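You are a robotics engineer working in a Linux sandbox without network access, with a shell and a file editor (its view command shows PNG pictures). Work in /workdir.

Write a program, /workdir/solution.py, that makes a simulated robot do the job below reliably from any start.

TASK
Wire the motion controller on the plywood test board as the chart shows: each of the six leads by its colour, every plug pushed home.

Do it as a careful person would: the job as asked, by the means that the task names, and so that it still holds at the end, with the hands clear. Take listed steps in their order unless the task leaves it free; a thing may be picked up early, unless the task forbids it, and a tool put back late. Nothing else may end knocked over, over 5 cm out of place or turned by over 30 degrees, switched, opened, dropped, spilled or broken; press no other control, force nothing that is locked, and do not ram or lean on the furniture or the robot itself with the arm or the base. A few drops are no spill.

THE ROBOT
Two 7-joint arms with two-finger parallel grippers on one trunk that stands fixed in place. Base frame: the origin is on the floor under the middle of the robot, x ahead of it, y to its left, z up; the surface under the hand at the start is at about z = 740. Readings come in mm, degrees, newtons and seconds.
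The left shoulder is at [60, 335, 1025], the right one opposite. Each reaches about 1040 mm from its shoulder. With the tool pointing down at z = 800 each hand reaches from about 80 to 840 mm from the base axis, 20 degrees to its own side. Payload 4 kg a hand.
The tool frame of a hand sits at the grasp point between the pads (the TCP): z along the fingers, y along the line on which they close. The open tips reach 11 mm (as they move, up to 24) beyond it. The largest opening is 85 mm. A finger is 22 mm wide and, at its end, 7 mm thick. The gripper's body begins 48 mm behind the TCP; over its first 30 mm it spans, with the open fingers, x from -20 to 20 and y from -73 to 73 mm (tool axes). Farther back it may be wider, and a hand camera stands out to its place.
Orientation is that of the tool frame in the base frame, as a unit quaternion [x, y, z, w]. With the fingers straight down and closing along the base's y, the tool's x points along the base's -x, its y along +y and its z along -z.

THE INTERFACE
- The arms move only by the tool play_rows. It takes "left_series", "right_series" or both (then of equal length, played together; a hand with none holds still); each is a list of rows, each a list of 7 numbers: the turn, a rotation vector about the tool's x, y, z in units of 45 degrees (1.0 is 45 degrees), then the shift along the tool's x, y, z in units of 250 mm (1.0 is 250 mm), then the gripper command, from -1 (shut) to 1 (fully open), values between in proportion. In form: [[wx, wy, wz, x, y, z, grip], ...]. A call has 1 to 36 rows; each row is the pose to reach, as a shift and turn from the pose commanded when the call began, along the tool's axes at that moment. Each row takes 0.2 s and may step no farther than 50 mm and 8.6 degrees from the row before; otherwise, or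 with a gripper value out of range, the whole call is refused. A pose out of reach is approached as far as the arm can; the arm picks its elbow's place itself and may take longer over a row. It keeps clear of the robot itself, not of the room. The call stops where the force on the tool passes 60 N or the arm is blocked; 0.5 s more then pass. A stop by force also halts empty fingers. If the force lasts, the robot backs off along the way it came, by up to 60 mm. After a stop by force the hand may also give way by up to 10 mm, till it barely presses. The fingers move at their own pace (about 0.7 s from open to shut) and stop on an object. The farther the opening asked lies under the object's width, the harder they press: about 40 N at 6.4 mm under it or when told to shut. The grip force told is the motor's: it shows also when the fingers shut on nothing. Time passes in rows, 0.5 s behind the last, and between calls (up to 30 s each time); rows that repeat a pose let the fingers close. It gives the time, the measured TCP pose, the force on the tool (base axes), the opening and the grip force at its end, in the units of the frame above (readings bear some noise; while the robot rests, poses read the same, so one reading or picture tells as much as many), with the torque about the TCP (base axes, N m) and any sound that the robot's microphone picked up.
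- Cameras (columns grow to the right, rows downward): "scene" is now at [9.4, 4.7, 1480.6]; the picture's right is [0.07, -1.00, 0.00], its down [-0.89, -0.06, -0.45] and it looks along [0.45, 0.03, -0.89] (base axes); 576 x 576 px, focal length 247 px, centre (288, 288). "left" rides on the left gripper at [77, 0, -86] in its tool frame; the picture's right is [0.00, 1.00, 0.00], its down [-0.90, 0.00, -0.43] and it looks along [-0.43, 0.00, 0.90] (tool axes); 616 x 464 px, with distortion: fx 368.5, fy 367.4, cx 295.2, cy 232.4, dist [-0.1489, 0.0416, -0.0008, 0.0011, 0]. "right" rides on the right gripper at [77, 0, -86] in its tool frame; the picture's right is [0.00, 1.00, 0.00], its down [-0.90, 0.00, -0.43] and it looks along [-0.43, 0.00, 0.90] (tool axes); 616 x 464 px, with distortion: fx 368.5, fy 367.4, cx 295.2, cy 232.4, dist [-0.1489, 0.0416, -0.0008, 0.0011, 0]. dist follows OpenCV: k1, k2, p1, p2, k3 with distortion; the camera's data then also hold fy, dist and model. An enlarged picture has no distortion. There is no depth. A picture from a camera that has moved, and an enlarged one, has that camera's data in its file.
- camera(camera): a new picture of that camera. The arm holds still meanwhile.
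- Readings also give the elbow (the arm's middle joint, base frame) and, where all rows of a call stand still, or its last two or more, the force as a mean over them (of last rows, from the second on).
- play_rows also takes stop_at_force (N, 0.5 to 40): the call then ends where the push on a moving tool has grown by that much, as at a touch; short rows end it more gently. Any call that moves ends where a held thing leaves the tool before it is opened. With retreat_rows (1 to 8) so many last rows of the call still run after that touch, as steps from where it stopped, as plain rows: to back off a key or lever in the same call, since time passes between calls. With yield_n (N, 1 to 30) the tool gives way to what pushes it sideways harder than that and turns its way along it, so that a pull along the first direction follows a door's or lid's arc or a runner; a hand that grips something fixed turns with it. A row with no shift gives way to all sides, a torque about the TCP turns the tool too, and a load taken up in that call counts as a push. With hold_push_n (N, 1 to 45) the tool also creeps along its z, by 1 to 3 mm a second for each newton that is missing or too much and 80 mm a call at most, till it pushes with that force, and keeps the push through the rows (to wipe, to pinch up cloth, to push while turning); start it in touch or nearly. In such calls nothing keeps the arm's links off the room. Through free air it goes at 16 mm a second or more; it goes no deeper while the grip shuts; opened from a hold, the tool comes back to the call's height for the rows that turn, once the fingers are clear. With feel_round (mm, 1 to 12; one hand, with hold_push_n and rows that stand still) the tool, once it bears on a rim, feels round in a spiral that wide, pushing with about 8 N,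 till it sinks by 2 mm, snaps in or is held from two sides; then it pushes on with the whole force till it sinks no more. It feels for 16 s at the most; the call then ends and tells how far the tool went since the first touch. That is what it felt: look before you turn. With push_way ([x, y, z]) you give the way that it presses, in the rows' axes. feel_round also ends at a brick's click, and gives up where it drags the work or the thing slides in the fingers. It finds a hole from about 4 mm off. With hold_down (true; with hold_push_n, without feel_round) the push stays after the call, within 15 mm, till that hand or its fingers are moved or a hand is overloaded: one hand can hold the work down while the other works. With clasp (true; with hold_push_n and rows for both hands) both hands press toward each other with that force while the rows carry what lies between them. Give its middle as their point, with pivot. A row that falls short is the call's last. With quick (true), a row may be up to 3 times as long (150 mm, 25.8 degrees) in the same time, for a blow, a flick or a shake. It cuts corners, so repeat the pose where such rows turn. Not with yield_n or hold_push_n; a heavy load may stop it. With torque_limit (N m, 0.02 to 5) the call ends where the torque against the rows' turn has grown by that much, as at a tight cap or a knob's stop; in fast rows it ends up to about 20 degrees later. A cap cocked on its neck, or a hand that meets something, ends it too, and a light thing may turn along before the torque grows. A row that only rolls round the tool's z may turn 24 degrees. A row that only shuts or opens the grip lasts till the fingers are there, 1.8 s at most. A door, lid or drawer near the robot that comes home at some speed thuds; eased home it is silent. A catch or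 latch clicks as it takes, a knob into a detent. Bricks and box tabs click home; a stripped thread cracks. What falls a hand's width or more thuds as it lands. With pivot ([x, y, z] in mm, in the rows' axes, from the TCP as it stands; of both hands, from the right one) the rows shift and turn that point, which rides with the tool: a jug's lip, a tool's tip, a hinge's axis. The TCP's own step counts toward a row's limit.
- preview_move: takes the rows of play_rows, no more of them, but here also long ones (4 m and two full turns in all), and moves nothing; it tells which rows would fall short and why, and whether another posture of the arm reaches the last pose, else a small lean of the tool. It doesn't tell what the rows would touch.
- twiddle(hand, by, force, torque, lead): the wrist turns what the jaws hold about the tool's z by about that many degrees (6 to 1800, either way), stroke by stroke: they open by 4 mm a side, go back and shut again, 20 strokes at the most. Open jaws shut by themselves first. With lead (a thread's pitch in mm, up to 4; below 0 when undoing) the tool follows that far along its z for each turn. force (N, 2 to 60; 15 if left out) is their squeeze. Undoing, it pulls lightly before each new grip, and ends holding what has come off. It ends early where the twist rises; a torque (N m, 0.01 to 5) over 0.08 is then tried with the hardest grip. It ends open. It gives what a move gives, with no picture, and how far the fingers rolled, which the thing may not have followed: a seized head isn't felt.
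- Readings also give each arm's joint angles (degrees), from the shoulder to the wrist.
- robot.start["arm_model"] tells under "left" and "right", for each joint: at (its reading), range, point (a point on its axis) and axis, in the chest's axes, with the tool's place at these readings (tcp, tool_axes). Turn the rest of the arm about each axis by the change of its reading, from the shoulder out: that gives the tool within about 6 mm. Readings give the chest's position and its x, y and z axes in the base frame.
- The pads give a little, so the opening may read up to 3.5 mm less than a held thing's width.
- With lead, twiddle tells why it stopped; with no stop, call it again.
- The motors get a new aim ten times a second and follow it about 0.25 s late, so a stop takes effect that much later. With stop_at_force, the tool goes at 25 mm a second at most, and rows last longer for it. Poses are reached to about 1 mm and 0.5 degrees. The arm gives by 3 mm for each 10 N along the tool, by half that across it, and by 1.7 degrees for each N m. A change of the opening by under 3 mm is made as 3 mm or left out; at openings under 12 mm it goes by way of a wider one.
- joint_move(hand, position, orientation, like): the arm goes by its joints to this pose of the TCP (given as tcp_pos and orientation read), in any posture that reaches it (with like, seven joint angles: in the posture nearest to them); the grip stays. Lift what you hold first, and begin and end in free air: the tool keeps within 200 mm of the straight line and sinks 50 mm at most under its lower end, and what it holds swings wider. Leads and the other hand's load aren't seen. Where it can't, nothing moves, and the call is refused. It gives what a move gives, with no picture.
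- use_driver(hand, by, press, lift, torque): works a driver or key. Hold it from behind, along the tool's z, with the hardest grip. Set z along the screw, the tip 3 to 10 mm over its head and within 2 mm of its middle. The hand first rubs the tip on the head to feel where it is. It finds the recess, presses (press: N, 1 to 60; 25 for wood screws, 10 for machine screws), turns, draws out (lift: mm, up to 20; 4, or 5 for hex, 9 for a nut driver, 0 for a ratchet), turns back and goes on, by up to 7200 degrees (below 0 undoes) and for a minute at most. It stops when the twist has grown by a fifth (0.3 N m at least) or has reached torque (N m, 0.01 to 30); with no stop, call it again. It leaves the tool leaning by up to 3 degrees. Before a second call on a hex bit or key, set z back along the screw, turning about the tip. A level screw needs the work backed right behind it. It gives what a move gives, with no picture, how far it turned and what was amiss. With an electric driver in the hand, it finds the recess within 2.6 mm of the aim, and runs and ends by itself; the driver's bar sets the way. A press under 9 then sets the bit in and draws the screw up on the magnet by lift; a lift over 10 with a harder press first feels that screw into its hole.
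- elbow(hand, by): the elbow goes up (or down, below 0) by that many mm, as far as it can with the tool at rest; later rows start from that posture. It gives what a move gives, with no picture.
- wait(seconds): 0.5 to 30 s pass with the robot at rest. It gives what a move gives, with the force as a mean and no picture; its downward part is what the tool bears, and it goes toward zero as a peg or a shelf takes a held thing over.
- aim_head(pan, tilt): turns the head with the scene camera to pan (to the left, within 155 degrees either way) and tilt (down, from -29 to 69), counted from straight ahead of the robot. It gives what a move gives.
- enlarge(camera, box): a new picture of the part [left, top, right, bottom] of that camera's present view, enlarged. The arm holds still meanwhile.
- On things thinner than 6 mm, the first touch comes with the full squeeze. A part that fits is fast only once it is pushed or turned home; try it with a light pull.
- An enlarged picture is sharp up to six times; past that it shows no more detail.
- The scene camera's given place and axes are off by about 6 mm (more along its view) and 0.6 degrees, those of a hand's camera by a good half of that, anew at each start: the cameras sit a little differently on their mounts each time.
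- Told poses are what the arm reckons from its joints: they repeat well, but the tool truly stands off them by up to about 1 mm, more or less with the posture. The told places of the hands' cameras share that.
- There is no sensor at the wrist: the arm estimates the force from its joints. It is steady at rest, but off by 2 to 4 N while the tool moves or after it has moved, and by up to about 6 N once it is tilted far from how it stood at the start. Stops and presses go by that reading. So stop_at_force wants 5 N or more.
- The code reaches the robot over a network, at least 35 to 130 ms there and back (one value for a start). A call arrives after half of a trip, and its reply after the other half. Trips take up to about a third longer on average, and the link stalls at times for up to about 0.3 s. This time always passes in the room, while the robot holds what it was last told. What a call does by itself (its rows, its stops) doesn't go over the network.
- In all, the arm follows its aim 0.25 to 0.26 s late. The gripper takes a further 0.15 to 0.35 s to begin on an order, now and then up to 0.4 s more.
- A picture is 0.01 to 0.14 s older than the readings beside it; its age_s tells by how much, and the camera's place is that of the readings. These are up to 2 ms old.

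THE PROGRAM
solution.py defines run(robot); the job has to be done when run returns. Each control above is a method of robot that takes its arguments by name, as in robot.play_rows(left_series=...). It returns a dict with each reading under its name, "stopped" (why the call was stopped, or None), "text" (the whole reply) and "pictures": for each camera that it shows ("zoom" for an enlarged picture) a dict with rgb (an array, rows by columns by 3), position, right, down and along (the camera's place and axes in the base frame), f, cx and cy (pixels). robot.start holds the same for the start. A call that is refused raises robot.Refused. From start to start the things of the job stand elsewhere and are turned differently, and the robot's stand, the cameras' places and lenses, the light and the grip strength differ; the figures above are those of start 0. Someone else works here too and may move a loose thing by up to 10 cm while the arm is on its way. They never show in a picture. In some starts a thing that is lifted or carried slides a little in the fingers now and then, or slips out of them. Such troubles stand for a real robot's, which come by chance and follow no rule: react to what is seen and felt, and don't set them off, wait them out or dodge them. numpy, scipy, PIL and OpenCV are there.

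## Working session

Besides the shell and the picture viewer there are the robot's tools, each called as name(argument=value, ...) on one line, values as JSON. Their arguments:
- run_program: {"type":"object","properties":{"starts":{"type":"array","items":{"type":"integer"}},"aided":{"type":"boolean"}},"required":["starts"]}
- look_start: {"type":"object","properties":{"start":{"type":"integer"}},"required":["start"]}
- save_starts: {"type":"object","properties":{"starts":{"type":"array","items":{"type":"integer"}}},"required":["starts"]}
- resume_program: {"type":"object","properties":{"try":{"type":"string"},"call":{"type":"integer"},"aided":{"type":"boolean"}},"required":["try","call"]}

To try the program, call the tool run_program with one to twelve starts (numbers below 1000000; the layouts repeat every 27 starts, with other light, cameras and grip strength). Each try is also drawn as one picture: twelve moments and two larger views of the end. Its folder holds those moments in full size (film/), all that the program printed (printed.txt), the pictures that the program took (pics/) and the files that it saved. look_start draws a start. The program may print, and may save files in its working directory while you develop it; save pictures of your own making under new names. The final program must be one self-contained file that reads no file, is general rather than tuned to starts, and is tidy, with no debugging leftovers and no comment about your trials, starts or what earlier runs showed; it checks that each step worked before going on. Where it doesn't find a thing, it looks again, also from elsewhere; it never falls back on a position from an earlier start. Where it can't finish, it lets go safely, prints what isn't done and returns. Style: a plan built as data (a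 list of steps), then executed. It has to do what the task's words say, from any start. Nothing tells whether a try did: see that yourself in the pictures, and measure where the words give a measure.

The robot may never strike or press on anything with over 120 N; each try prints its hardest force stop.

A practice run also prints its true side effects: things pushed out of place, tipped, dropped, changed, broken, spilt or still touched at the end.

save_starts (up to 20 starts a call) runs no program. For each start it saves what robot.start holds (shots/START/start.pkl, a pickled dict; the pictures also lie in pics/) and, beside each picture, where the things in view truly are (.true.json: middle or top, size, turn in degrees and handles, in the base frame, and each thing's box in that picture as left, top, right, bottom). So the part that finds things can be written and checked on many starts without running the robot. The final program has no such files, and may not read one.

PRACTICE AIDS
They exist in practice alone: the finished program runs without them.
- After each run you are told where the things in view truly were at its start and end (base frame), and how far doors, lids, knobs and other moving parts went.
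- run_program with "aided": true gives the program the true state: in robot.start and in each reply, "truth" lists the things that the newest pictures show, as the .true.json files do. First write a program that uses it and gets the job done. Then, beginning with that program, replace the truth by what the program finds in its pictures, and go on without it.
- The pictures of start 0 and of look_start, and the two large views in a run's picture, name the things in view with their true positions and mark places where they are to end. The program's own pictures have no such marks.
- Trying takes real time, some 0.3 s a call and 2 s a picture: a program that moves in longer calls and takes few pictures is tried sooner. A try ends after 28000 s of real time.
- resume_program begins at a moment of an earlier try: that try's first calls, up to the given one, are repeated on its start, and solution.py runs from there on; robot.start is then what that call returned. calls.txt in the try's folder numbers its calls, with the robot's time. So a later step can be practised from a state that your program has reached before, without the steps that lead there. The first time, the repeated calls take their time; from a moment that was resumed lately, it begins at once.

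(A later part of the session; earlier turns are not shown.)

View /workdir/runs/021_start14/film.png

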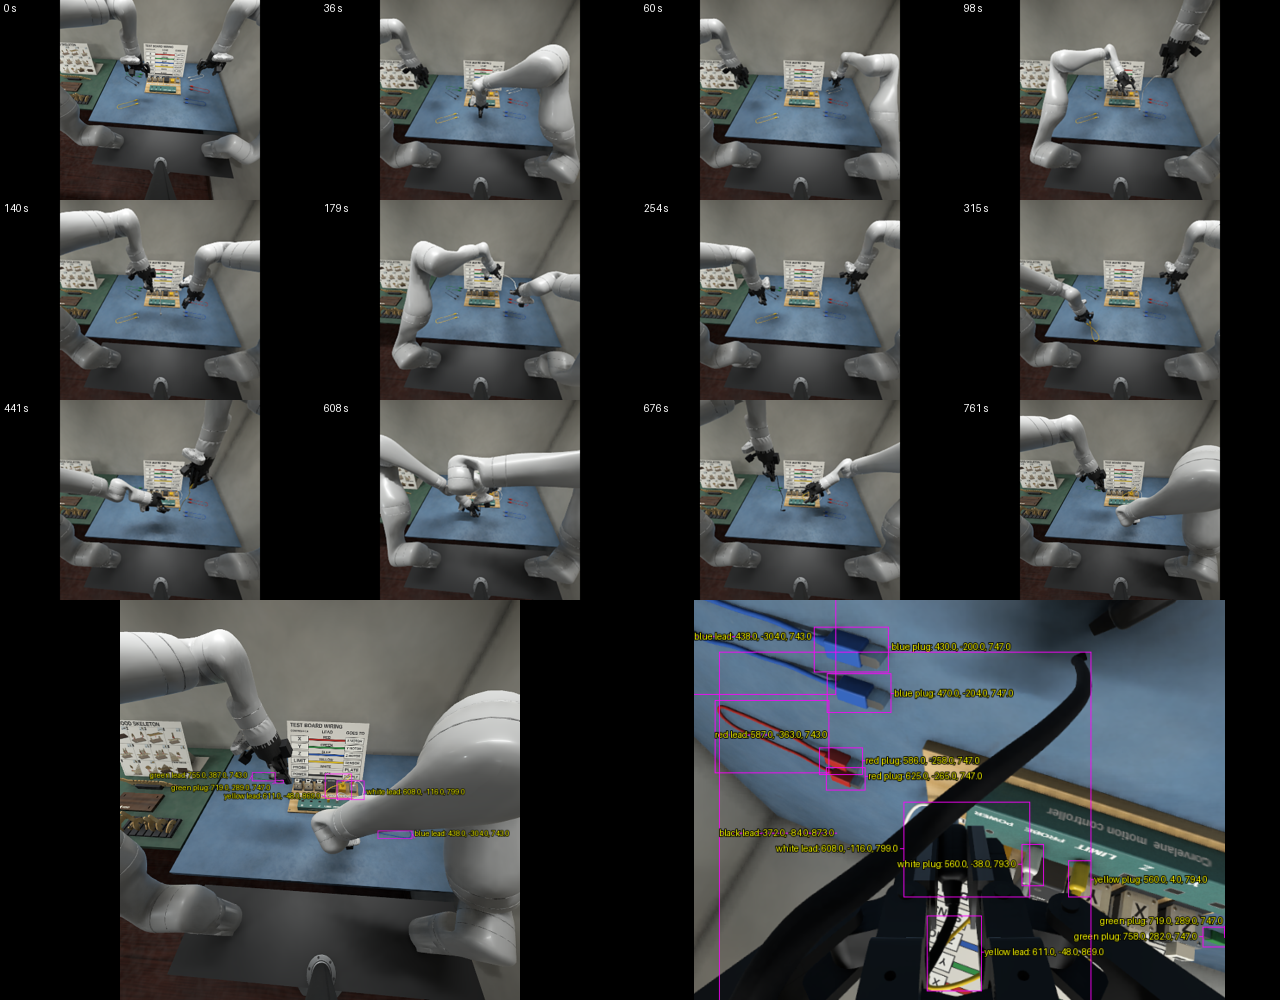

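```bash
cd /workdir; wc -l src/*; cat src/a_base.py src/b_motion.py
```

```text
   72 src/a_base.py
  286 src/b_motion.py
  160 src/c_picture.py
  267 src/d_things.py
  708 src/e_job.py
 1493 total
"""Wire the motion controller on the test board as its chart shows.

A lead is lifted by one plug so that the other hangs straight down.  Each hand
then takes one hanging plug in a grasp fit for pushing, and both plugs are
steered into their sockets by the hand cameras and pushed until they snap home.
Lengths are in mm, angles in degrees, forces in newtons.
"""
import math
from collections import namedtuple
from contextlib import suppress
from dataclasses import dataclass

import cv2
import numpy as np
from scipy.spatial.transform import Rotation

AHEAD, LEFT, UP = np.eye(3)


class Setback(Exception):
    """A step did not have the effect that it should have."""


# ---------------------------------------------------------------- geometry

def unit(v):
    return np.asarray(v, float) / np.linalg.norm(v)


def level(v):
    """The horizontal direction of a vector."""
    return unit([v[0], v[1], 0.0])


def bearing(v):
    """The angle of a vector about the vertical."""
    return math.degrees(math.atan2(v[1], v[0]))


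def wrapped(angle):
    return (angle + 180) % 360 - 180


def turn(vector):
    """The rotation matrix of a rotation vector in degrees."""
    return Rotation.from_rotvec(vector, degrees=True).as_matrix()


def turn_vector(matrix):
    return Rotation.from_matrix(matrix).as_rotvec(degrees=True)


def leaning(side, angle=0.0):
    """Tool axes with the camera on the given side and the wrist leant toward it."""
    side, a = level(side), math.radians(angle)
    x = side * math.cos(a) - UP * math.sin(a)
    z = -side * math.sin(a) - UP * math.cos(a)
    return np.column_stack([x, np.cross(z, x), z])


def tilt_and_yaw(axes):
    """Split tool axes into a yaw about the vertical and the tilt that follows it."""
    hinge = np.cross(-UP, axes[:, 2])
    size = np.linalg.norm(hinge)
    tilt = hinge / max(size, 1e-9) * math.degrees(math.atan2(size, -axes[2, 2]))
    return tilt, bearing(turn(-tilt) @ axes[:, 0])


def from_tilt_and_yaw(tilt, yaw):
    return turn(tilt) @ turn(UP * yaw) @ leaning(AHEAD)


# ---------------------------------------------------------------- the arms

WRIST_BACK = 310.0          # from the TCP back to the wrist joint
WRIST_REACH = 255.0, 705.0  # usable distances from the shoulder to the wrist
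OPEN, SHUT = 85.0, 0.0
ROWS_PER_CALL = 36
DEGREES_PER_ROW = 8.0
OVERSTRAIN = 1e4
ROWS_PER_SWING = 6          # the period of a hanging lead

# The grasp for pushing: the tool leans against the plug, so that the cord leaves past the gripper's back.
LEAN = 35.0
GRASPED_FRONT = np.array([6.45, 0.0, 32.0])          # the plug's front in the tool's axes


def crowding(poses, other):
    """By how much a hand, on its way through poses, comes too near the other's wrist and the forearm above it."""
    spine = np.array([[0, 0, 0], [77, 0, -86], [0, 0, -150], [0, 0, -WRIST_BACK]])
    points = np.vstack([place + spine @ axes.T for place, axes in poses])
    forearm = other.place - WRIST_BACK * other.axes[:, 2] + np.outer(np.arange(0, 301, 50), UP)
    return max(0.0, 140 - np.linalg.norm(points[:, None] - forearm, axis=2).min())


class Chain:
    """The joint model of one arm."""

    def __init__(self, start, hand):
        model = start['arm_model'][hand]
        chest = np.array(start['chest axes'], float).T
        origin = np.array(start['chest position'], float)
        self.at = np.array(model['at'], float)
        self.low, self.high = np.array(model['range'], float).T
        self.points = np.array(model['point']) @ chest.T + origin
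        self.axes = np.array([unit(a) for a in model['axis']]) @ chest.T
        self.tcp = chest @ model['tcp'] + origin
        self.tool = Rotation.from_matrix(chest @ np.array(model['tool_axes']).T).as_matrix()
        self.shoulder = self.points[1]

    def forward(self, angles):
        """The TCP, the tool axes, and the joints' points and axes."""
        spin, shift, points, axes = np.eye(3), np.zeros(3), [], []
        for own, point, axis in zip(turn(self.axes * (angles - self.at)[:, None]), self.points, self.axes):
            points.append(spin @ point + shift)
            axes.append(spin @ axis)
            shift = shift + spin @ (point - own @ point)
            spin = spin @ own
        return spin @ self.tcp + shift, spin @ self.tool, np.array(points), np.array(axes)

    def inverse(self, place, axes, angles):
        """The posture nearest to the given one that has this pose, or None."""
        for _ in range(40):
            tcp, tool, points, hinges = self.forward(angles)
            error = np.r_[(place - tcp) / 200, np.radians(turn_vector(axes @ tool.T))]
            if np.linalg.norm(error) < 2e-3:
                return angles
            jacobian = np.vstack([np.cross(hinges, tcp - points).T / 200, hinges.T])
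            step = np.degrees(jacobian.T @ np.linalg.solve(jacobian @ jacobian.T + 2e-3 * np.eye(6), error))
            angles = angles + step * min(1.0, 20 / np.abs(step).max())
        return None

    def reaches(self, place, axes):
        """Whether the tool can have a pose, with neither the elbow nor the wrist at the end of its range."""
        direction = axes[:, 2]
        to_wrist = place - WRIST_BACK * direction - self.shoulder
        span, (upper, fore) = np.linalg.norm(to_wrist), np.linalg.norm(np.diff(self.points[1::2], axis=0), axis=1)
        if not WRIST_REACH[0] < span < WRIST_REACH[1]:
            return False
        bend = math.acos(to_wrist @ direction / span) - math.acos((span ** 2 + fore ** 2 - upper ** 2) / (2 * span * fore))
        return math.degrees(bend) < self.high[5] - 4

    def room(self, angles):
        """How far each joint is from the end of its range."""
        return np.minimum(angles - self.low, self.high - angles)

    def elbow_up(self, place, axes):
        """The posture for this pose with the elbow on top and no joint flipped, or None."""
        to_wrist = place - WRIST_BACK * axes[:, 2] - self.shoulder
        first = bearing(to_wrist) * np.sign(self.axes[0, 2])
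        found = [self.inverse(place, axes, np.array([first, 30, 0, 85, 0, 65, roll], float))
                 for roll in (-120, 0, 120)]
        found = [q for q in found if q is not None and q[5] > 0 and self.room(q).min() > 0]
        return max(found, key=lambda q: self.forward(q)[2][3, 2]) if found else None

    def strain(self, poses, angles):
        """How awkward it is to follow the poses from this posture; past OVERSTRAIN, the joints may not do it."""
        side, cost = np.sign(self.shoulder[1]), 0.0
        for place, axes in poses:
            following = self.inverse(place, axes, angles)
            if following is None:
                return OVERSTRAIN * len(poses)
            points, room = self.forward(following)[2], self.room(following)
            elbow_out = side * points[3, 1] - max(side * self.shoulder[1], side * points[5, 1])
            cost += (1 + (np.abs(following - angles).max() / 10) ** 2 + np.maximum(0, 12 - room).sum()
                     + max(0.0, elbow_out - 40) + 10 * (following[5] < 5) + OVERSTRAIN * (room.min() < 0))
            angles = following
        return cost


class Arm:
    """One arm, with the pose that it was last told to have."""

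    def __init__(self, cell, hand):
        self.cell, self.hand = cell, hand
        self.chain = Chain(cell.robot.start, hand)
        self.outward = LEFT * np.sign(self.chain.shoulder[1])
        self.side = LEFT if hand == 'left' else -AHEAD          # to which it leans when it pushes a plug
        self.opening = min(self.width, OPEN)
        self.camera_shift = np.zeros(3)
        self.held = None
        self.take_measured_pose()

    def reading(self, name):
        return np.array(self.cell.readings[f'{self.hand}_{name}'], float)

    @property
    def width(self):
        return float(self.reading('grip_width'))

    @property
    def measured(self):
        return self.reading('tcp_pos'), Rotation.from_quat(self.reading('orientation')).as_matrix()

    @property
    def front(self):
        """The front of a plug that it holds for pushing."""
        place, axes = self.measured
        return place + axes @ GRASPED_FRONT

    def is_at(self, place, axes, distance, angle):
        """Whether the tool is within so many mm and degrees of a pose."""
        own = Pose(*self.measured)
        return np.linalg.norm(own.place - place) <= distance and np.linalg.norm(turn_vector(own.axes @ axes.T)) <= angle

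    def take_measured_pose(self):
        self.place, self.axes = self.measured

    def within_reach(self, place, axes):
        """The axes, leant toward the shoulder as far as it takes to reach the place."""
        hinge = np.cross(level(place - self.chain.shoulder), UP)
        for angle in range(0, 80, 2):
            leant = turn(hinge * angle) @ axes
            if self.chain.reaches(place, leant):
                return leant
        raise Setback(f'the {self.hand} hand cannot reach {np.round(place)}')

    def routes(self, place, axes, step, rows):
        """Straight ways to a pose: yawing either way round, leant throughout or upright in between.

        With a lead in hand, the speed rises and falls over one period of its swing, which leaves it still.
        """
        ramp = ROWS_PER_SWING if self.held else 1
        (tilt0, yaw0), (tilt1, yaw1) = tilt_and_yaw(self.axes), tilt_and_yaw(axes)
        short = wrapped(yaw1 - yaw0)
        for yaw in (short, short - math.copysign(360, short)):
            first, last = np.r_[tilt0, yaw0], np.r_[tilt1, yaw0 + yaw]
            for corners in ([first, last], [first, first * [0, 0, 0, 1], last * [0, 0, 0, 1], last]):
                corners = np.array(corners)
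                legs = np.diff(corners, axis=0)
                tilts, yaws = np.linalg.norm(legs[:, :3], axis=1), np.abs(legs[:, 3])
                marks = np.r_[0, np.cumsum(np.sqrt(tilts ** 2 + tilts * yaws + yaws ** 2) + 1e-6)]
                count = math.ceil(max(1, rows - ramp + 1, marks[-1] / DEGREES_PER_ROW,
                                      np.linalg.norm(place - self.place) / step))
                shares = np.cumsum(np.convolve(np.ones(count), np.ones(ramp))) / (count * ramp)
                angles = np.column_stack([np.interp(shares * marks[-1], marks, c) for c in corners.T])
                yield [(self.place + (place - self.place) * s, from_tilt_and_yaw(a[:3], a[3]))
                       for s, a in zip(shares, angles)]

    def route(self, place, axes, step, rows=1):
        """The easiest straight way to a pose, and its strain; with little yaw, the plain one if it will do at all."""
        angles, best, least = self.reading('joint angles'), None, math.inf
        little_yaw = abs(wrapped(tilt_and_yaw(axes)[1] - tilt_and_yaw(self.axes)[1])) < 60
        for poses in self.routes(place, axes, step, rows):
            cost = self.chain.strain(poses, angles)
            if cost < least:
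                best, least = poses, cost
            if least < (OVERSTRAIN if little_yaw else 3 * len(poses)):
                break
        return best, least

    def rows(self, poses):
        return [[*(turn_vector(self.axes.T @ axes) / 45).tolist(), *(self.axes.T @ (place - self.place) / 250).tolist(),
                 2 * self.opening / OPEN - 1] for place, axes in poses]

    def move(self, place=None, axes=None, step=40.0, **options):
        place = self.place if place is None else place
        return self.cell.move({self: (place, self.axes if axes is None else axes)}, step, **options)

    def go(self, place, axes, step):
        """Go through free air to a pose: straight if the joints allow it."""
        if self.route(place, axes, step)[1] < OVERSTRAIN:
            self.move(place, axes, step)
        else:
            self.swing_to(place, axes)

    def grip(self, opening):
        self.opening = opening
        return self.cell.play({self: [(self.place, self.axes)] * 2})

    def swing_to(self, place, axes):
        """Go to a pose by the joints, ending with the elbow on top."""
        posture = self.chain.elbow_up(place, axes)
        if posture is None:
            raise Setback(f'the {self.hand} arm has no posture for {np.round(place)}')
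        self.cell.call('joint_move', hand=self.hand, position=place.tolist(),
                       orientation=Rotation.from_matrix(axes).as_quat().tolist(), like=posture.tolist())
        self.take_measured_pose()

    def look(self, at=None, field=None):
        """A picture from this hand, or an enlarged one that shows `field` mm around a point."""
        return self.cell.look(self.hand, at, field, self.measured[1] @ self.camera_shift)


class Cell:
    """The robot: its two arms, its cameras and its latest readings."""

    def __init__(self, robot):
        self.robot, self.readings = robot, robot.start
        self.left, self.right = self.arms = Arm(self, 'left'), Arm(self, 'right')
        self.table_colour = {}

    def other(self, arm):
        return self.right if arm is self.left else self.left

    def call(self, tool, **arguments):
        try:
            self.readings = getattr(self.robot, tool)(**arguments)
        except self.robot.Refused as refusal:
            raise Setback(f'{tool} was refused: {refusal}') from None
        return self.readings

    def play(self, series, **options):
        """Play equally long lists of poses, one for each arm that moves, till they end or are stopped."""
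        length = len(next(iter(series.values())))
        size = math.ceil(length / math.ceil(length / ROWS_PER_CALL))
        for first in range(0, length, size):
            part = {arm: poses[first:first + size] for arm, poses in series.items()}
            reply = self.call('play_rows', **{f'{arm.hand}_series': arm.rows(p) for arm, p in part.items()}, **options)
            for arm, poses in part.items():
                arm.place, arm.axes = poses[-1]
                if reply['stopped'] or not arm.is_at(*poses[-1], 3, 2):
                    arm.take_measured_pose()
            if reply['stopped']:
                break
        return reply

    def move(self, goals, step=40.0, **options):
        """Move one arm or both in straight lines; only a stop that was asked for is in order."""
        for _ in range(2):
            series = {arm: arm.route(*goal, step)[0] for arm, goal in goals.items()}
            while min(map(len, series.values())) < (rows := max(map(len, series.values()))):
                series = {arm: poses if len(poses) == rows else arm.route(*goals[arm], step, rows)[0]
                          for arm, poses in series.items()}
            reply = self.play(series, **options)
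            if 'stop_at_force' in options:
                return reply
            if reply['stopped']:
                raise Setback(reply['stopped'])
            short = [arm for arm, goal in goals.items() if not arm.is_at(*goal, 3, 2)]
            if not short:
                return reply
        if not all(arm.is_at(*goals[arm], 8, 5) for arm in short):
            raise Setback(f'the {short[0].hand} hand fell short of {np.round(goals[short[0]][0])}')
        return reply

    def look(self, camera, at=None, field=None, shift=np.zeros(3)):
        if at is None:
            return Picture(self.robot.camera(camera=camera)['pictures'][camera], shift, self.table_colour.get(camera))
        view = self.view(camera, shift)
        size = np.array(view.size, float)
        half = size / 2 * np.clip(field * view.scale(at) / size[1], 1 / 6, 1)
        middle = np.clip(view.project(at), half, size - half)
        reply = self.robot.enlarge(camera=camera, box=np.r_[middle - half, middle + half].tolist())
        return Picture(reply['pictures']['zoom'], shift, self.table_colour.get(camera))

    def view(self, camera, shift):
        """Where a camera now is, reckoned from its first picture without taking another."""
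        if camera == 'scene':
            return self.overview
        start, (place, axes) = self.robot.start, getattr(self, camera).measured
        moved = axes @ Rotation.from_quat(start[camera + '_orientation']).as_matrix().T
        data = dict(start['pictures'][camera])
        data['position'] = place + moved @ (np.array(data['position']) - start[camera + '_tcp_pos'])
        data.update({name: moved @ data[name] for name in ('right', 'down', 'along')})
        return Picture(data, shift)
```

```bash
cd /workdir; cat src/e_job.py | head -420
```

```text
# ---------------------------------------------------------------- the job

TABLE_Z = 740.0             # about; the survey of the board tells it more closely
PUSH = 20.0
HANGING_HEIGHT = 50.0       # of a hanging plug's front over the table
CARRYING_HEIGHT = 230.0     # of a held plug's front over the table
SHOWING_TILT = 22.0         # of a held plug, so that its cord falls on the side of the other hand
LEAD_LENGTH = 355.0         # from the grasp on one plug to the front of the other, as it hangs
TRAVEL_HEIGHT = 260.0       # over the table: clear of the leads that are plugged in
FINGER_THICKNESS = 7.8
PARKS = {'left': np.array([480.0, 420.0, 1060.0]), 'right': np.array([480.0, -290.0, 1060.0])}

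# While the device's plug goes in, the other is held so far from it, and no lower than this, that the cord stays off the hands.
TRAILING, TRAILING_HEIGHT = np.array([-173.0, -100.0, 0.0]), 170.0

# The least and the most tilt of a hanging plug that a hand follows: close over the table, and high up.
LOW_TILTS, HIGH_TILTS = ((-15, -18, 0), (28, 2, 0)), ((-60, -55, 0), (60, 2, 0))
TRUNK_FRONT = 130.0         # which a wrist has to stay ahead of


@dataclass
class Hold:
    """What a hand holds, and how the other end of the lead hangs from it."""
    axes: np.ndarray            # of the tool while it shows the hanging plug
    drop: np.ndarray            # from the TCP to the hanging plug's front
    length: float = LEAD_LENGTH
    unbending: float = 0.0      # by which the tool leans outward to bend back the kink that the grasp makes
    lean: float = LEAN          # of the tool against the plug
    fit: bool = False           # for pushing
    in_socket: bool = False


# A way to take a lying plug: by its body or by its cord so far behind; with a drag, to get it clear of its neighbours first.
Grasp = namedtuple('Grasp', 'merit place cord opening behind drag', defaults=(30.0, 0.0, 0.0))


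class Job:
    """The steps of the job.  Each does only what is still missing, so that it can be taken again."""

    def __init__(self, robot):
        self.cell = Cell(robot)
        self.arms = self.cell.arms
        self.board = None
        self.seated = set()             # the sockets that have their plugs
        self.checked = set()            # of these, the ones seen so since a lead was last handled
        self.tried = []                 # the grasps for which the fingers have gone down

    # ---- places

    @property
    def table_z(self):
        return self.board.place[2] - BOARD_HEIGHT

    @property
    def station(self):
        """The bare spot of the table, in front of the board, over which leads are hung."""
        return self.board.place - 150 * AHEAD - BOARD_HEIGHT * UP

    def socket(self, name):
        return Pose(self.board.place + self.board.axes @ SOCKETS[name], self.board.axes)

    def is_wired(self, lead):
        return {lead.controller, lead.device} <= self.seated

    def socket_for(self, arm, lead):
        return lead.device if arm is self.cell.left else lead.controller

    def kind_for(self, arm, lead):
        """The plug's kind with its x toward the side to which the arm leans."""
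        kind = lead.kind
        return kind._replace(width=kind.height, height=kind.width) if arm is self.cell.left else kind

    def over_table(self, place, height):
        return np.array([place[0], place[1], self.table_z + height])

    def on_bare_table(self, points):
        offset = points[..., :2] - self.board.place[:2]
        return ~np.all(np.abs(offset - BOARD_MIDDLE) < BOARD_HALF_SIZE, axis=-1)

    # ---- ways

    def rise(self, arm, height=TRAVEL_HEIGHT):
        if arm.place[2] < self.table_z + height - 1:
            place = self.over_table(arm.place, height)
            arm.move(place, arm.within_reach(place, arm.axes))

    def travel(self, arm, place, axes):
        """Take an empty hand up, over and down to a pose."""
        self.rise(arm)
        above = self.over_table(place, max(TRAVEL_HEIGHT, place[2] - self.table_z))
        arm.go(above, arm.within_reach(above, axes), 45)
        if above[2] > place[2]:
            arm.move(place, axes)

    def back_out(self, arm):
        """Open a hand and draw it back along its fingers."""
        arm.held = None
        if arm.opening < 30:
            arm.grip(30)
        if arm.place[2] < self.table_z + 150:
            arm.move(arm.place - 120 * arm.axes[:, 2], step=20)

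    def withdraw(self, arm):
        """Take a hand empty out of the other's way and out of the head's view."""
        park = PARKS[arm.hand]
        if arm.is_at(park, leaning(LEFT), 5, 3):
            return
        if self.board:
            with suppress(Setback):
                self.back_out(arm)
                self.rise(arm)
                arm.go(park, leaning(LEFT), 45)
        arm.swing_to(park, leaning(LEFT))

    def park(self):
        for arm in self.arms:
            self.withdraw(arm)

    # ---- getting to know the place

    def find_board(self):
        self.park()
        for pan, tilt in ((4, 52), (30, 52), (-25, 52), (4, 66)):
            self.cell.call('aim_head', pan=pan, tilt=tilt)
            picture = self.cell.overview = self.cell.look('scene')
            picture.table_colour = picture.colour_at((np.array([400, 50, TABLE_Z]) + grid((60, 4), (250, 4), (0, 1)))[None])
            self.cell.table_colour['scene'] = picture.table_colour
            board, sureness = spot_board(picture, TABLE_Z)
            if sureness > 0.55:
                self.board = board
                return
        raise Setback('the board is not to be seen')

    def calibrate(self, hand):
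        """Learn the table's colour in a hand's camera, and from the fingertips where that camera truly sits."""
        arm = getattr(self.cell, hand)
        for offset in (0, 50, -50):
            self.travel(arm, self.station + offset * LEFT + 90 * UP, leaning(LEFT))
            arm.grip(30)
            arm.camera_shift, tool = np.zeros(3), Pose(*arm.measured)
            picture = arm.look(tool.place + 18 * tool.axes[:, 2], 45)
            between = tool.place + (grid((12, 2), (6, 2), (0, 1)) + [0, 0, 20]) @ tool.axes.T
            picture.table_colour = self.cell.table_colour[hand] = picture.colour_at(between[None])
            seen, support = fit_fingers(picture, tool, arm.width)
            if support > 0.6:
                arm.camera_shift = (tool.place - seen.place) @ tool.axes
                break
        else:
            raise Setback(f'the {hand} camera does not show the fingertips')
        self.travel(arm, PARKS[hand], leaning(LEFT))

    def survey(self):
        """Fix the board's pose from the holes of its sockets."""
        arm = self.cell.right
        arm.grip(OPEN)
        for offset in ((-70, 0, 130), (-80, 25, 160), (-60, -25, 150)):
            self.travel(arm, self.board.place + offset, leaning(arm.side, LEAN))
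            board, support = fit_board([arm.look()], self.board)
            if support > 0.7:
                self.board = board
                return
        raise Setback('the sockets are not where the board should have them')

    # ---- picking a lead off the table

    def find_lead(self, lead):
        """Where the head's camera sees the plugs of a lead."""
        self.park()
        looks = [(20, 260), (20, -260), (-200, 0), (-150, 400), (-150, -400), (250, 400), (250, -400)]
        for offset in looks:
            picture = self.cell.look('scene', self.over_table(self.board.place + [*offset, 0], 0), 520)
            plugs = spot_plugs(picture, lead, self.table_z, self.on_bare_table)
            if plugs and plugs[0][0] > 0.7:
                return [plug for _, plug in plugs]
        raise Setback(f'the {lead.colour} lead is not to be seen')

    def picking_axes(self, arm, place, cord):
        """The tool nearly upright, its camera over the nose, and leant away from the chart if that is near."""
        lean = np.interp(place[0] - self.board.place[0], [110, 170], [0, 8])
        return arm.within_reach(place, turn(LEFT * -lean) @ leaning(-cord))

    def grasps(self, picture, lead, plug):
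        """The ways to take a lying plug, with their merits."""
        like = picture.likeness(lead.colour)
        free = picture.likeness('table') - like
        plug, _ = fit_outline([(picture, like)], plug_outline(lead.kind), plug, [5, 0.3, 5, 3, 10, 0.1], (3, 2, 1.5, 1))
        across, cord = level(plug.axes[:, 0]), -level(plug.axes[:, 2])

        def strip(place, offsets, reach):
            return place + offsets[:, None] * across + np.arange(-reach, reach + 0.1)[:, None, None] * cord

        def blocked(place, side, near, far):
            points = strip(place, side * np.arange(near, far, 0.7), FINGER_HALF_WIDTH + 1)
            return 1 - (picture.sample(free, points) * picture.shows(points) > 0.3).mean()

        for behind, half, height, merit in ((0, lead.kind.width / 2, 6, 1.0), (40, 2, 2, 0.5), (60, 2, 2, 0.4)):
            place = self.over_table(centre_of(plug) + behind * cord, height)
            if behind:
                offsets = np.arange(-8, 8.1, 0.5)
                profile = picture.sample(like, strip(place, offsets, 6)).mean(0)
                profile = np.convolve(profile, np.ones(7) / 7, 'same') - np.abs(offsets) / 50
                if profile.max() < 0.4:
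                    continue
                place = place + offsets[profile.argmax()] * across
            (room, gap), (other_room, other_gap) = (
                max((gap / 60 - 4 * blocked(place, side, half + 3, half + gap + FINGER_THICKNESS + 2), gap)
                    for gap in (2.5, 4, 7)) for side in (1, -1))
            yield Grasp(merit + room + other_room, place + (gap - other_gap) / 2 * across, cord,
                        2 * half + gap + other_gap, behind)
        for side in (1, -1):
            place = self.over_table(centre_of(plug), 6)
            yield Grasp(0.8 - 2 * blocked(place, side, 10, 40), place + 3 * side * across, cord, SHUT, drag=22 * side)

    def best_grasp(self, arm, lead, last):
        """The best grasp that the hand's camera shows round about the last one."""
        def allowed(points):
            return ((np.linalg.norm((points - last.place)[..., :2], axis=-1) < 160) & self.on_bare_table(points)
                    & (picture.project(points)[..., 1] < fingers))

        def merit(grasp):
            repeats = sum(np.linalg.norm(grasp.place - tried.place) < 10 and bool(grasp.drag) == bool(tried.drag)
                          for tried in self.tried)
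            far = max(0.0, grasp.place[0] - self.board.place[0] - 100) / 400
            return grasp.merit - 0.7 * repeats - far + 0.1 * (np.linalg.norm(grasp.place - last.place) < 10)

        picture = arm.look()
        fingers = picture.project(arm.place + arm.axes @ [FINGER_HALF_WIDTH + 1, 0, FINGER_TIP])[1]
        grasps = [grasp._replace(merit=grasp.merit + min(0.0, score - 0.7))
                  for score, plug in spot_plugs(picture, lead, self.table_z, allowed)
                  for grasp in self.grasps(picture, lead, plug)]
        if not grasps:
            raise Setback(f'the {lead.colour} lead is no longer where it was seen')
        return max(grasps, key=merit)

    def hover(self, arm, lead, grasp):
        """Bring the hand's camera over the best grasp near a given one, and tell which that is."""
        arm.opening = 30
        for _ in range(4):
            place = self.over_table(grasp.place + (25 - grasp.behind) * grasp.cord, 110)
            axes = self.picking_axes(arm, place, grasp.cord)
            if np.linalg.norm(place - arm.place) > 150:
                self.travel(arm, place, axes)
            else:
                arm.go(place, axes, 40)
            last, grasp = grasp, self.best_grasp(arm, lead, grasp)
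            if np.linalg.norm(grasp.place - last.place) < 50 and grasp.cord @ last.cord > 0.8:
                break
        self.tried.append(grasp)
        return grasp

    def feel_down(self, arm, grasp):
        """Lower the fingers for a grasp; tells how high over the table their tips come to rest."""
        axes = self.picking_axes(arm, grasp.place, grasp.cord)
        low = self.over_table(grasp.place, abs(axes[2, 1]) * (grasp.opening / 2 + FINGER_THICKNESS)) - FINGER_TIP * axes[:, 2]
        arm.opening = grasp.opening
        arm.move(low + 28 * UP, axes)
        arm.move(low + (-4 if grasp.behind else 2.5) * UP, step=4, stop_at_force=7)
        return arm.place[2] - low[2]

    def pick_up(self, lead):
        """Take one end of a lead off the table and lift it till the other end hangs."""
        if any(arm.held for arm in self.arms):
            return
        plug = min(self.find_lead(lead), key=lambda plug: plug.place[0])
        arm = self.cell.left if plug.place[1] > self.board.place[1] else self.cell.right
        grasp = Grasp(0, centre_of(plug), -level(plug.axes[:, 2]))
        for _ in range(4):
            grasp = self.hover(arm, lead, grasp)
            height = self.feel_down(arm, grasp)
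            if grasp.drag and height > 8:
                way = np.cross(grasp.cord, UP) * grasp.drag
                self.press(arm, [(arm.place + share * way, arm.axes) for share in np.linspace(0, 1, 10)], 6)
            elif not grasp.drag and height < lead.kind.height - 3 and self.pinch(arm, lead, grasp):
                self.lift(arm)
                return
            arm.move(arm.place + 40 * UP, step=10)
        raise Setback(f'the fingers do not get round the {lead.colour} lead')

    def pinch(self, arm, lead, grasp):
        """Shut the fingers for a grasp; tells whether they hold what they should, and else opens them again."""
        if grasp.behind:
            arm.move(arm.place + UP)
        arm.grip(SHUT)
        least, most = (1.5, 6) if grasp.behind else (lead.kind.width - 2, 1.42 * lead.kind.height)
        if least < arm.width < most:
            length = LEAD_LENGTH - grasp.behind
            arm.held = Hold(leaning(arm.outward), -65 * arm.outward - length * UP, length, unbending=30)
        else:
            arm.grip(max(grasp.opening, arm.width + 4))
        return bool(arm.held)

    def lift(self, arm):
        """Lift what a hand holds till the lead hangs clear, and bring it round the board's corner."""
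        self.rise(arm, (HANGING_HEIGHT + 25 if self.on_bare_table(arm.place) else CARRYING_HEIGHT) - arm.held.drop[2])
        if arm.place[0] > self.station[0] + 60:
            corner = np.array([self.station[0], arm.place[1], arm.place[2]])
            arm.move(corner, arm.within_reach(corner, leaning(arm.axes[:, 0])), 25)

    # ---- getting both plugs into the grasp for pushing

    def showing_pose(self, holder, front, yaw=None):
        """The holder's pose at which the other plug of its lead hangs at a place; with a yaw, upright and so turned."""
        axes, drop = holder.held.axes, holder.held.drop
        if yaw is not None:
            axes, drop = turn(UP * yaw) @ leaning(axes[:, 0]), turn(UP * yaw) @ drop
        return front - drop, holder.within_reach(front - drop, axes)

    def taking_pose(self, plug, back=0.0, aside=0.0):
        """The tool's pose that has a plug in the grasp for pushing, or so far short of it and to the free side."""
        axes = plug.axes @ turn(LEFT * -LEAN)
        free = -np.sign(axes[:, 1] @ (AHEAD + LEFT)) * axes[:, 1]
        return plug.place - axes @ GRASPED_FRONT - back * axes[:, 2] + aside * free, axes

    def take_other_end(self, lead):
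        """Let a hand that does not yet hold a plug fit for pushing take the hanging one."""
        holder = max(self.arms, key=lambda arm: (bool(arm.held and arm.held.fit), bool(arm.held)))
        taker = self.cell.other(holder)
        if taker.held and taker.held.fit:
            return
        if taker.held:
            self.hand_over(taker, holder)
        if not (self.take_low(holder, taker, lead) or self.take_high(holder, taker, lead)):
            self.put_down(holder)
            raise Setback(f'the {lead.colour} plug does not hang so that it can be taken')

    def take_for_pushing(self, arm, lead, lean=LEAN):
        """Shut the fingers on a plug; tells whether they have it by the right flanks, and else opens them again."""
        opening, across = arm.opening, self.kind_for(arm, lead).height
        arm.grip(SHUT)
        if abs(arm.width - across) < 0.6 if lead.kind is BLOCK else across - 2.2 < arm.width < 19:
            axes = turn(np.cross(arm.outward, UP) * SHOWING_TILT) @ leaning(arm.side, lean)
            arm.held = Hold(axes, axes @ GRASPED_FRONT - 60 * arm.outward - 283 * UP, lean=lean, fit=True)
        else:
            arm.grip(opening)
        return bool(arm.held)

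    def hand_over(self, giver, holder):
        """Swing the lead end over end, so nearly straight that it catches on nothing, and let the giver's plug go."""
        chord, hinge = unit(holder.place - giver.place), np.cross(holder.outward, UP)
        length, middle, unbending = giver.held.length, self.station + 240 * UP, hinge * giver.held.unbending
        for angle in (-45, 0, 45):
            half = turn(hinge * angle) @ holder.outward * (length - 40) / 2
            if unit(half)[2] > chord[2] - 0.2:
                self.cell.move({holder: (middle + half, holder.held.axes),
                                giver: (middle - half, turn(unbending * max(0, angle) / 60) @ giver.held.axes)})
                self.check_hold()
        place, axes = self.showing_pose(holder, self.station + HANGING_HEIGHT * UP)
        below = np.r_[self.station[:2], place[2] - length + 70] + 30 * giver.outward
        self.cell.move({holder: (place, axes), giver: (below, turn(unbending) @ giver.held.axes)})
        self.check_hold()
        giver.held = None
        giver.grip(50)
        giver.move(giver.place - 200 * giver.axes[:, 2], step=25)

    def look_when_still(self, arm, at, field):
        """An enlarged picture, taken once nothing in it moves any more."""
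        for _ in range(10):
            self.cell.call('wait', seconds=5)
            before = arm.look(at, field)
            self.cell.call('wait', seconds=0.5)
            picture = arm.look(at, field)
            if not picture.differs_from(before):
                break
        self.check_hold()
        return picture

    def views(self, arm, lead, poses, at, field, settle=False):
        """Enlarged pictures of a place from several poses, each with the likeness of its pixels to a lead."""
        pictures = []
        for pose in poses:
            arm.move(*pose, step=30)
            pictures.append(self.look_when_still(arm, at, field) if settle and not pictures else arm.look(at, field))
        return [(picture, picture.likeness(lead.colour)) for picture in pictures]

    def show(self, holder, taker, lead, square, poses, field, yaw=None):
        """Hang the plug at a place and look for it from the taker's poses; gives its pose, or None."""
        holder.go(*self.showing_pose(holder, square.place, yaw), 20)
        place, axes = poses[0]
        taker.opening = OPEN
        if not taker.is_at(place, axes, 160, 75):
            self.travel(taker, self.over_table(place + 230 * taker.outward, 300), axes)
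        views = self.views(taker, lead, poses, centre_of(square), field, settle=True)
        plug, support = spot_hanging(views, self.kind_for(taker, lead), square, 0.4 * field)
        drop = plug.place - holder.place
        if support < 0.55 or not (self.on_bare_table(plug.place) and np.hypot(*drop[:2]) < 140 and 200 < -drop[2] < 400):
            return None
        holder.held.drop = drop @ turn(UP * (yaw or 0))
        return plug

    def look_closely(self, taker, lead, plug, poses):
        """A hanging plug's exact pose, once for each flank that the taker may have toward its camera."""
        plug, support = fit_plug(self.views(taker, lead, poses, centre_of(plug), 70), self.kind_for(taker, lead), plug)
        return flanks(plug)[::2 if lead.kind is BLOCK else 1] if support > 0.55 else []

    def can_take(self, taker, plug, back, aside=0.0):
        place, axes = self.taking_pose(plug, back, aside)
        return taker.chain.reaches(place, axes) and place[0] - WRIST_BACK * axes[0, 2] > TRUNK_FRONT

    def take_low(self, holder, taker, lead):
        """Take the plug close over the station, if it hangs about straight and square; tells whether it did."""
        def squarest(plugs):
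            plug = min(plugs, key=lambda plug: abs(roll_of(plug, taker.side)))
            roll = roll_of(plug, taker.side)
            grasped = rolled(plug, roll - np.clip(roll, -25, 25))
            if (not misfit(grasped, LOW_TILTS) and (abs(roll) < 30 or lead.kind is not BLOCK)
                    and self.can_take(taker, followed(grasped, LOW_TILTS), 50)):
                return grasped
            return None

        square = upright(self.station + HANGING_HEIGHT * UP, taker.side)
        for _ in range(3):
            plug = self.show(holder, taker, lead, square, [self.taking_pose(square, 110, aside) for aside in (0, 80)], 200)
            if plug is None or misfit(plug, np.multiply(LOW_TILTS, 2)):
                return False
            if np.abs(plug.place - square.place - 10 * UP).max() < 30:
                break
        else:
            return False
        if not (grasped := squarest(flanks(plug))):
            return False
```

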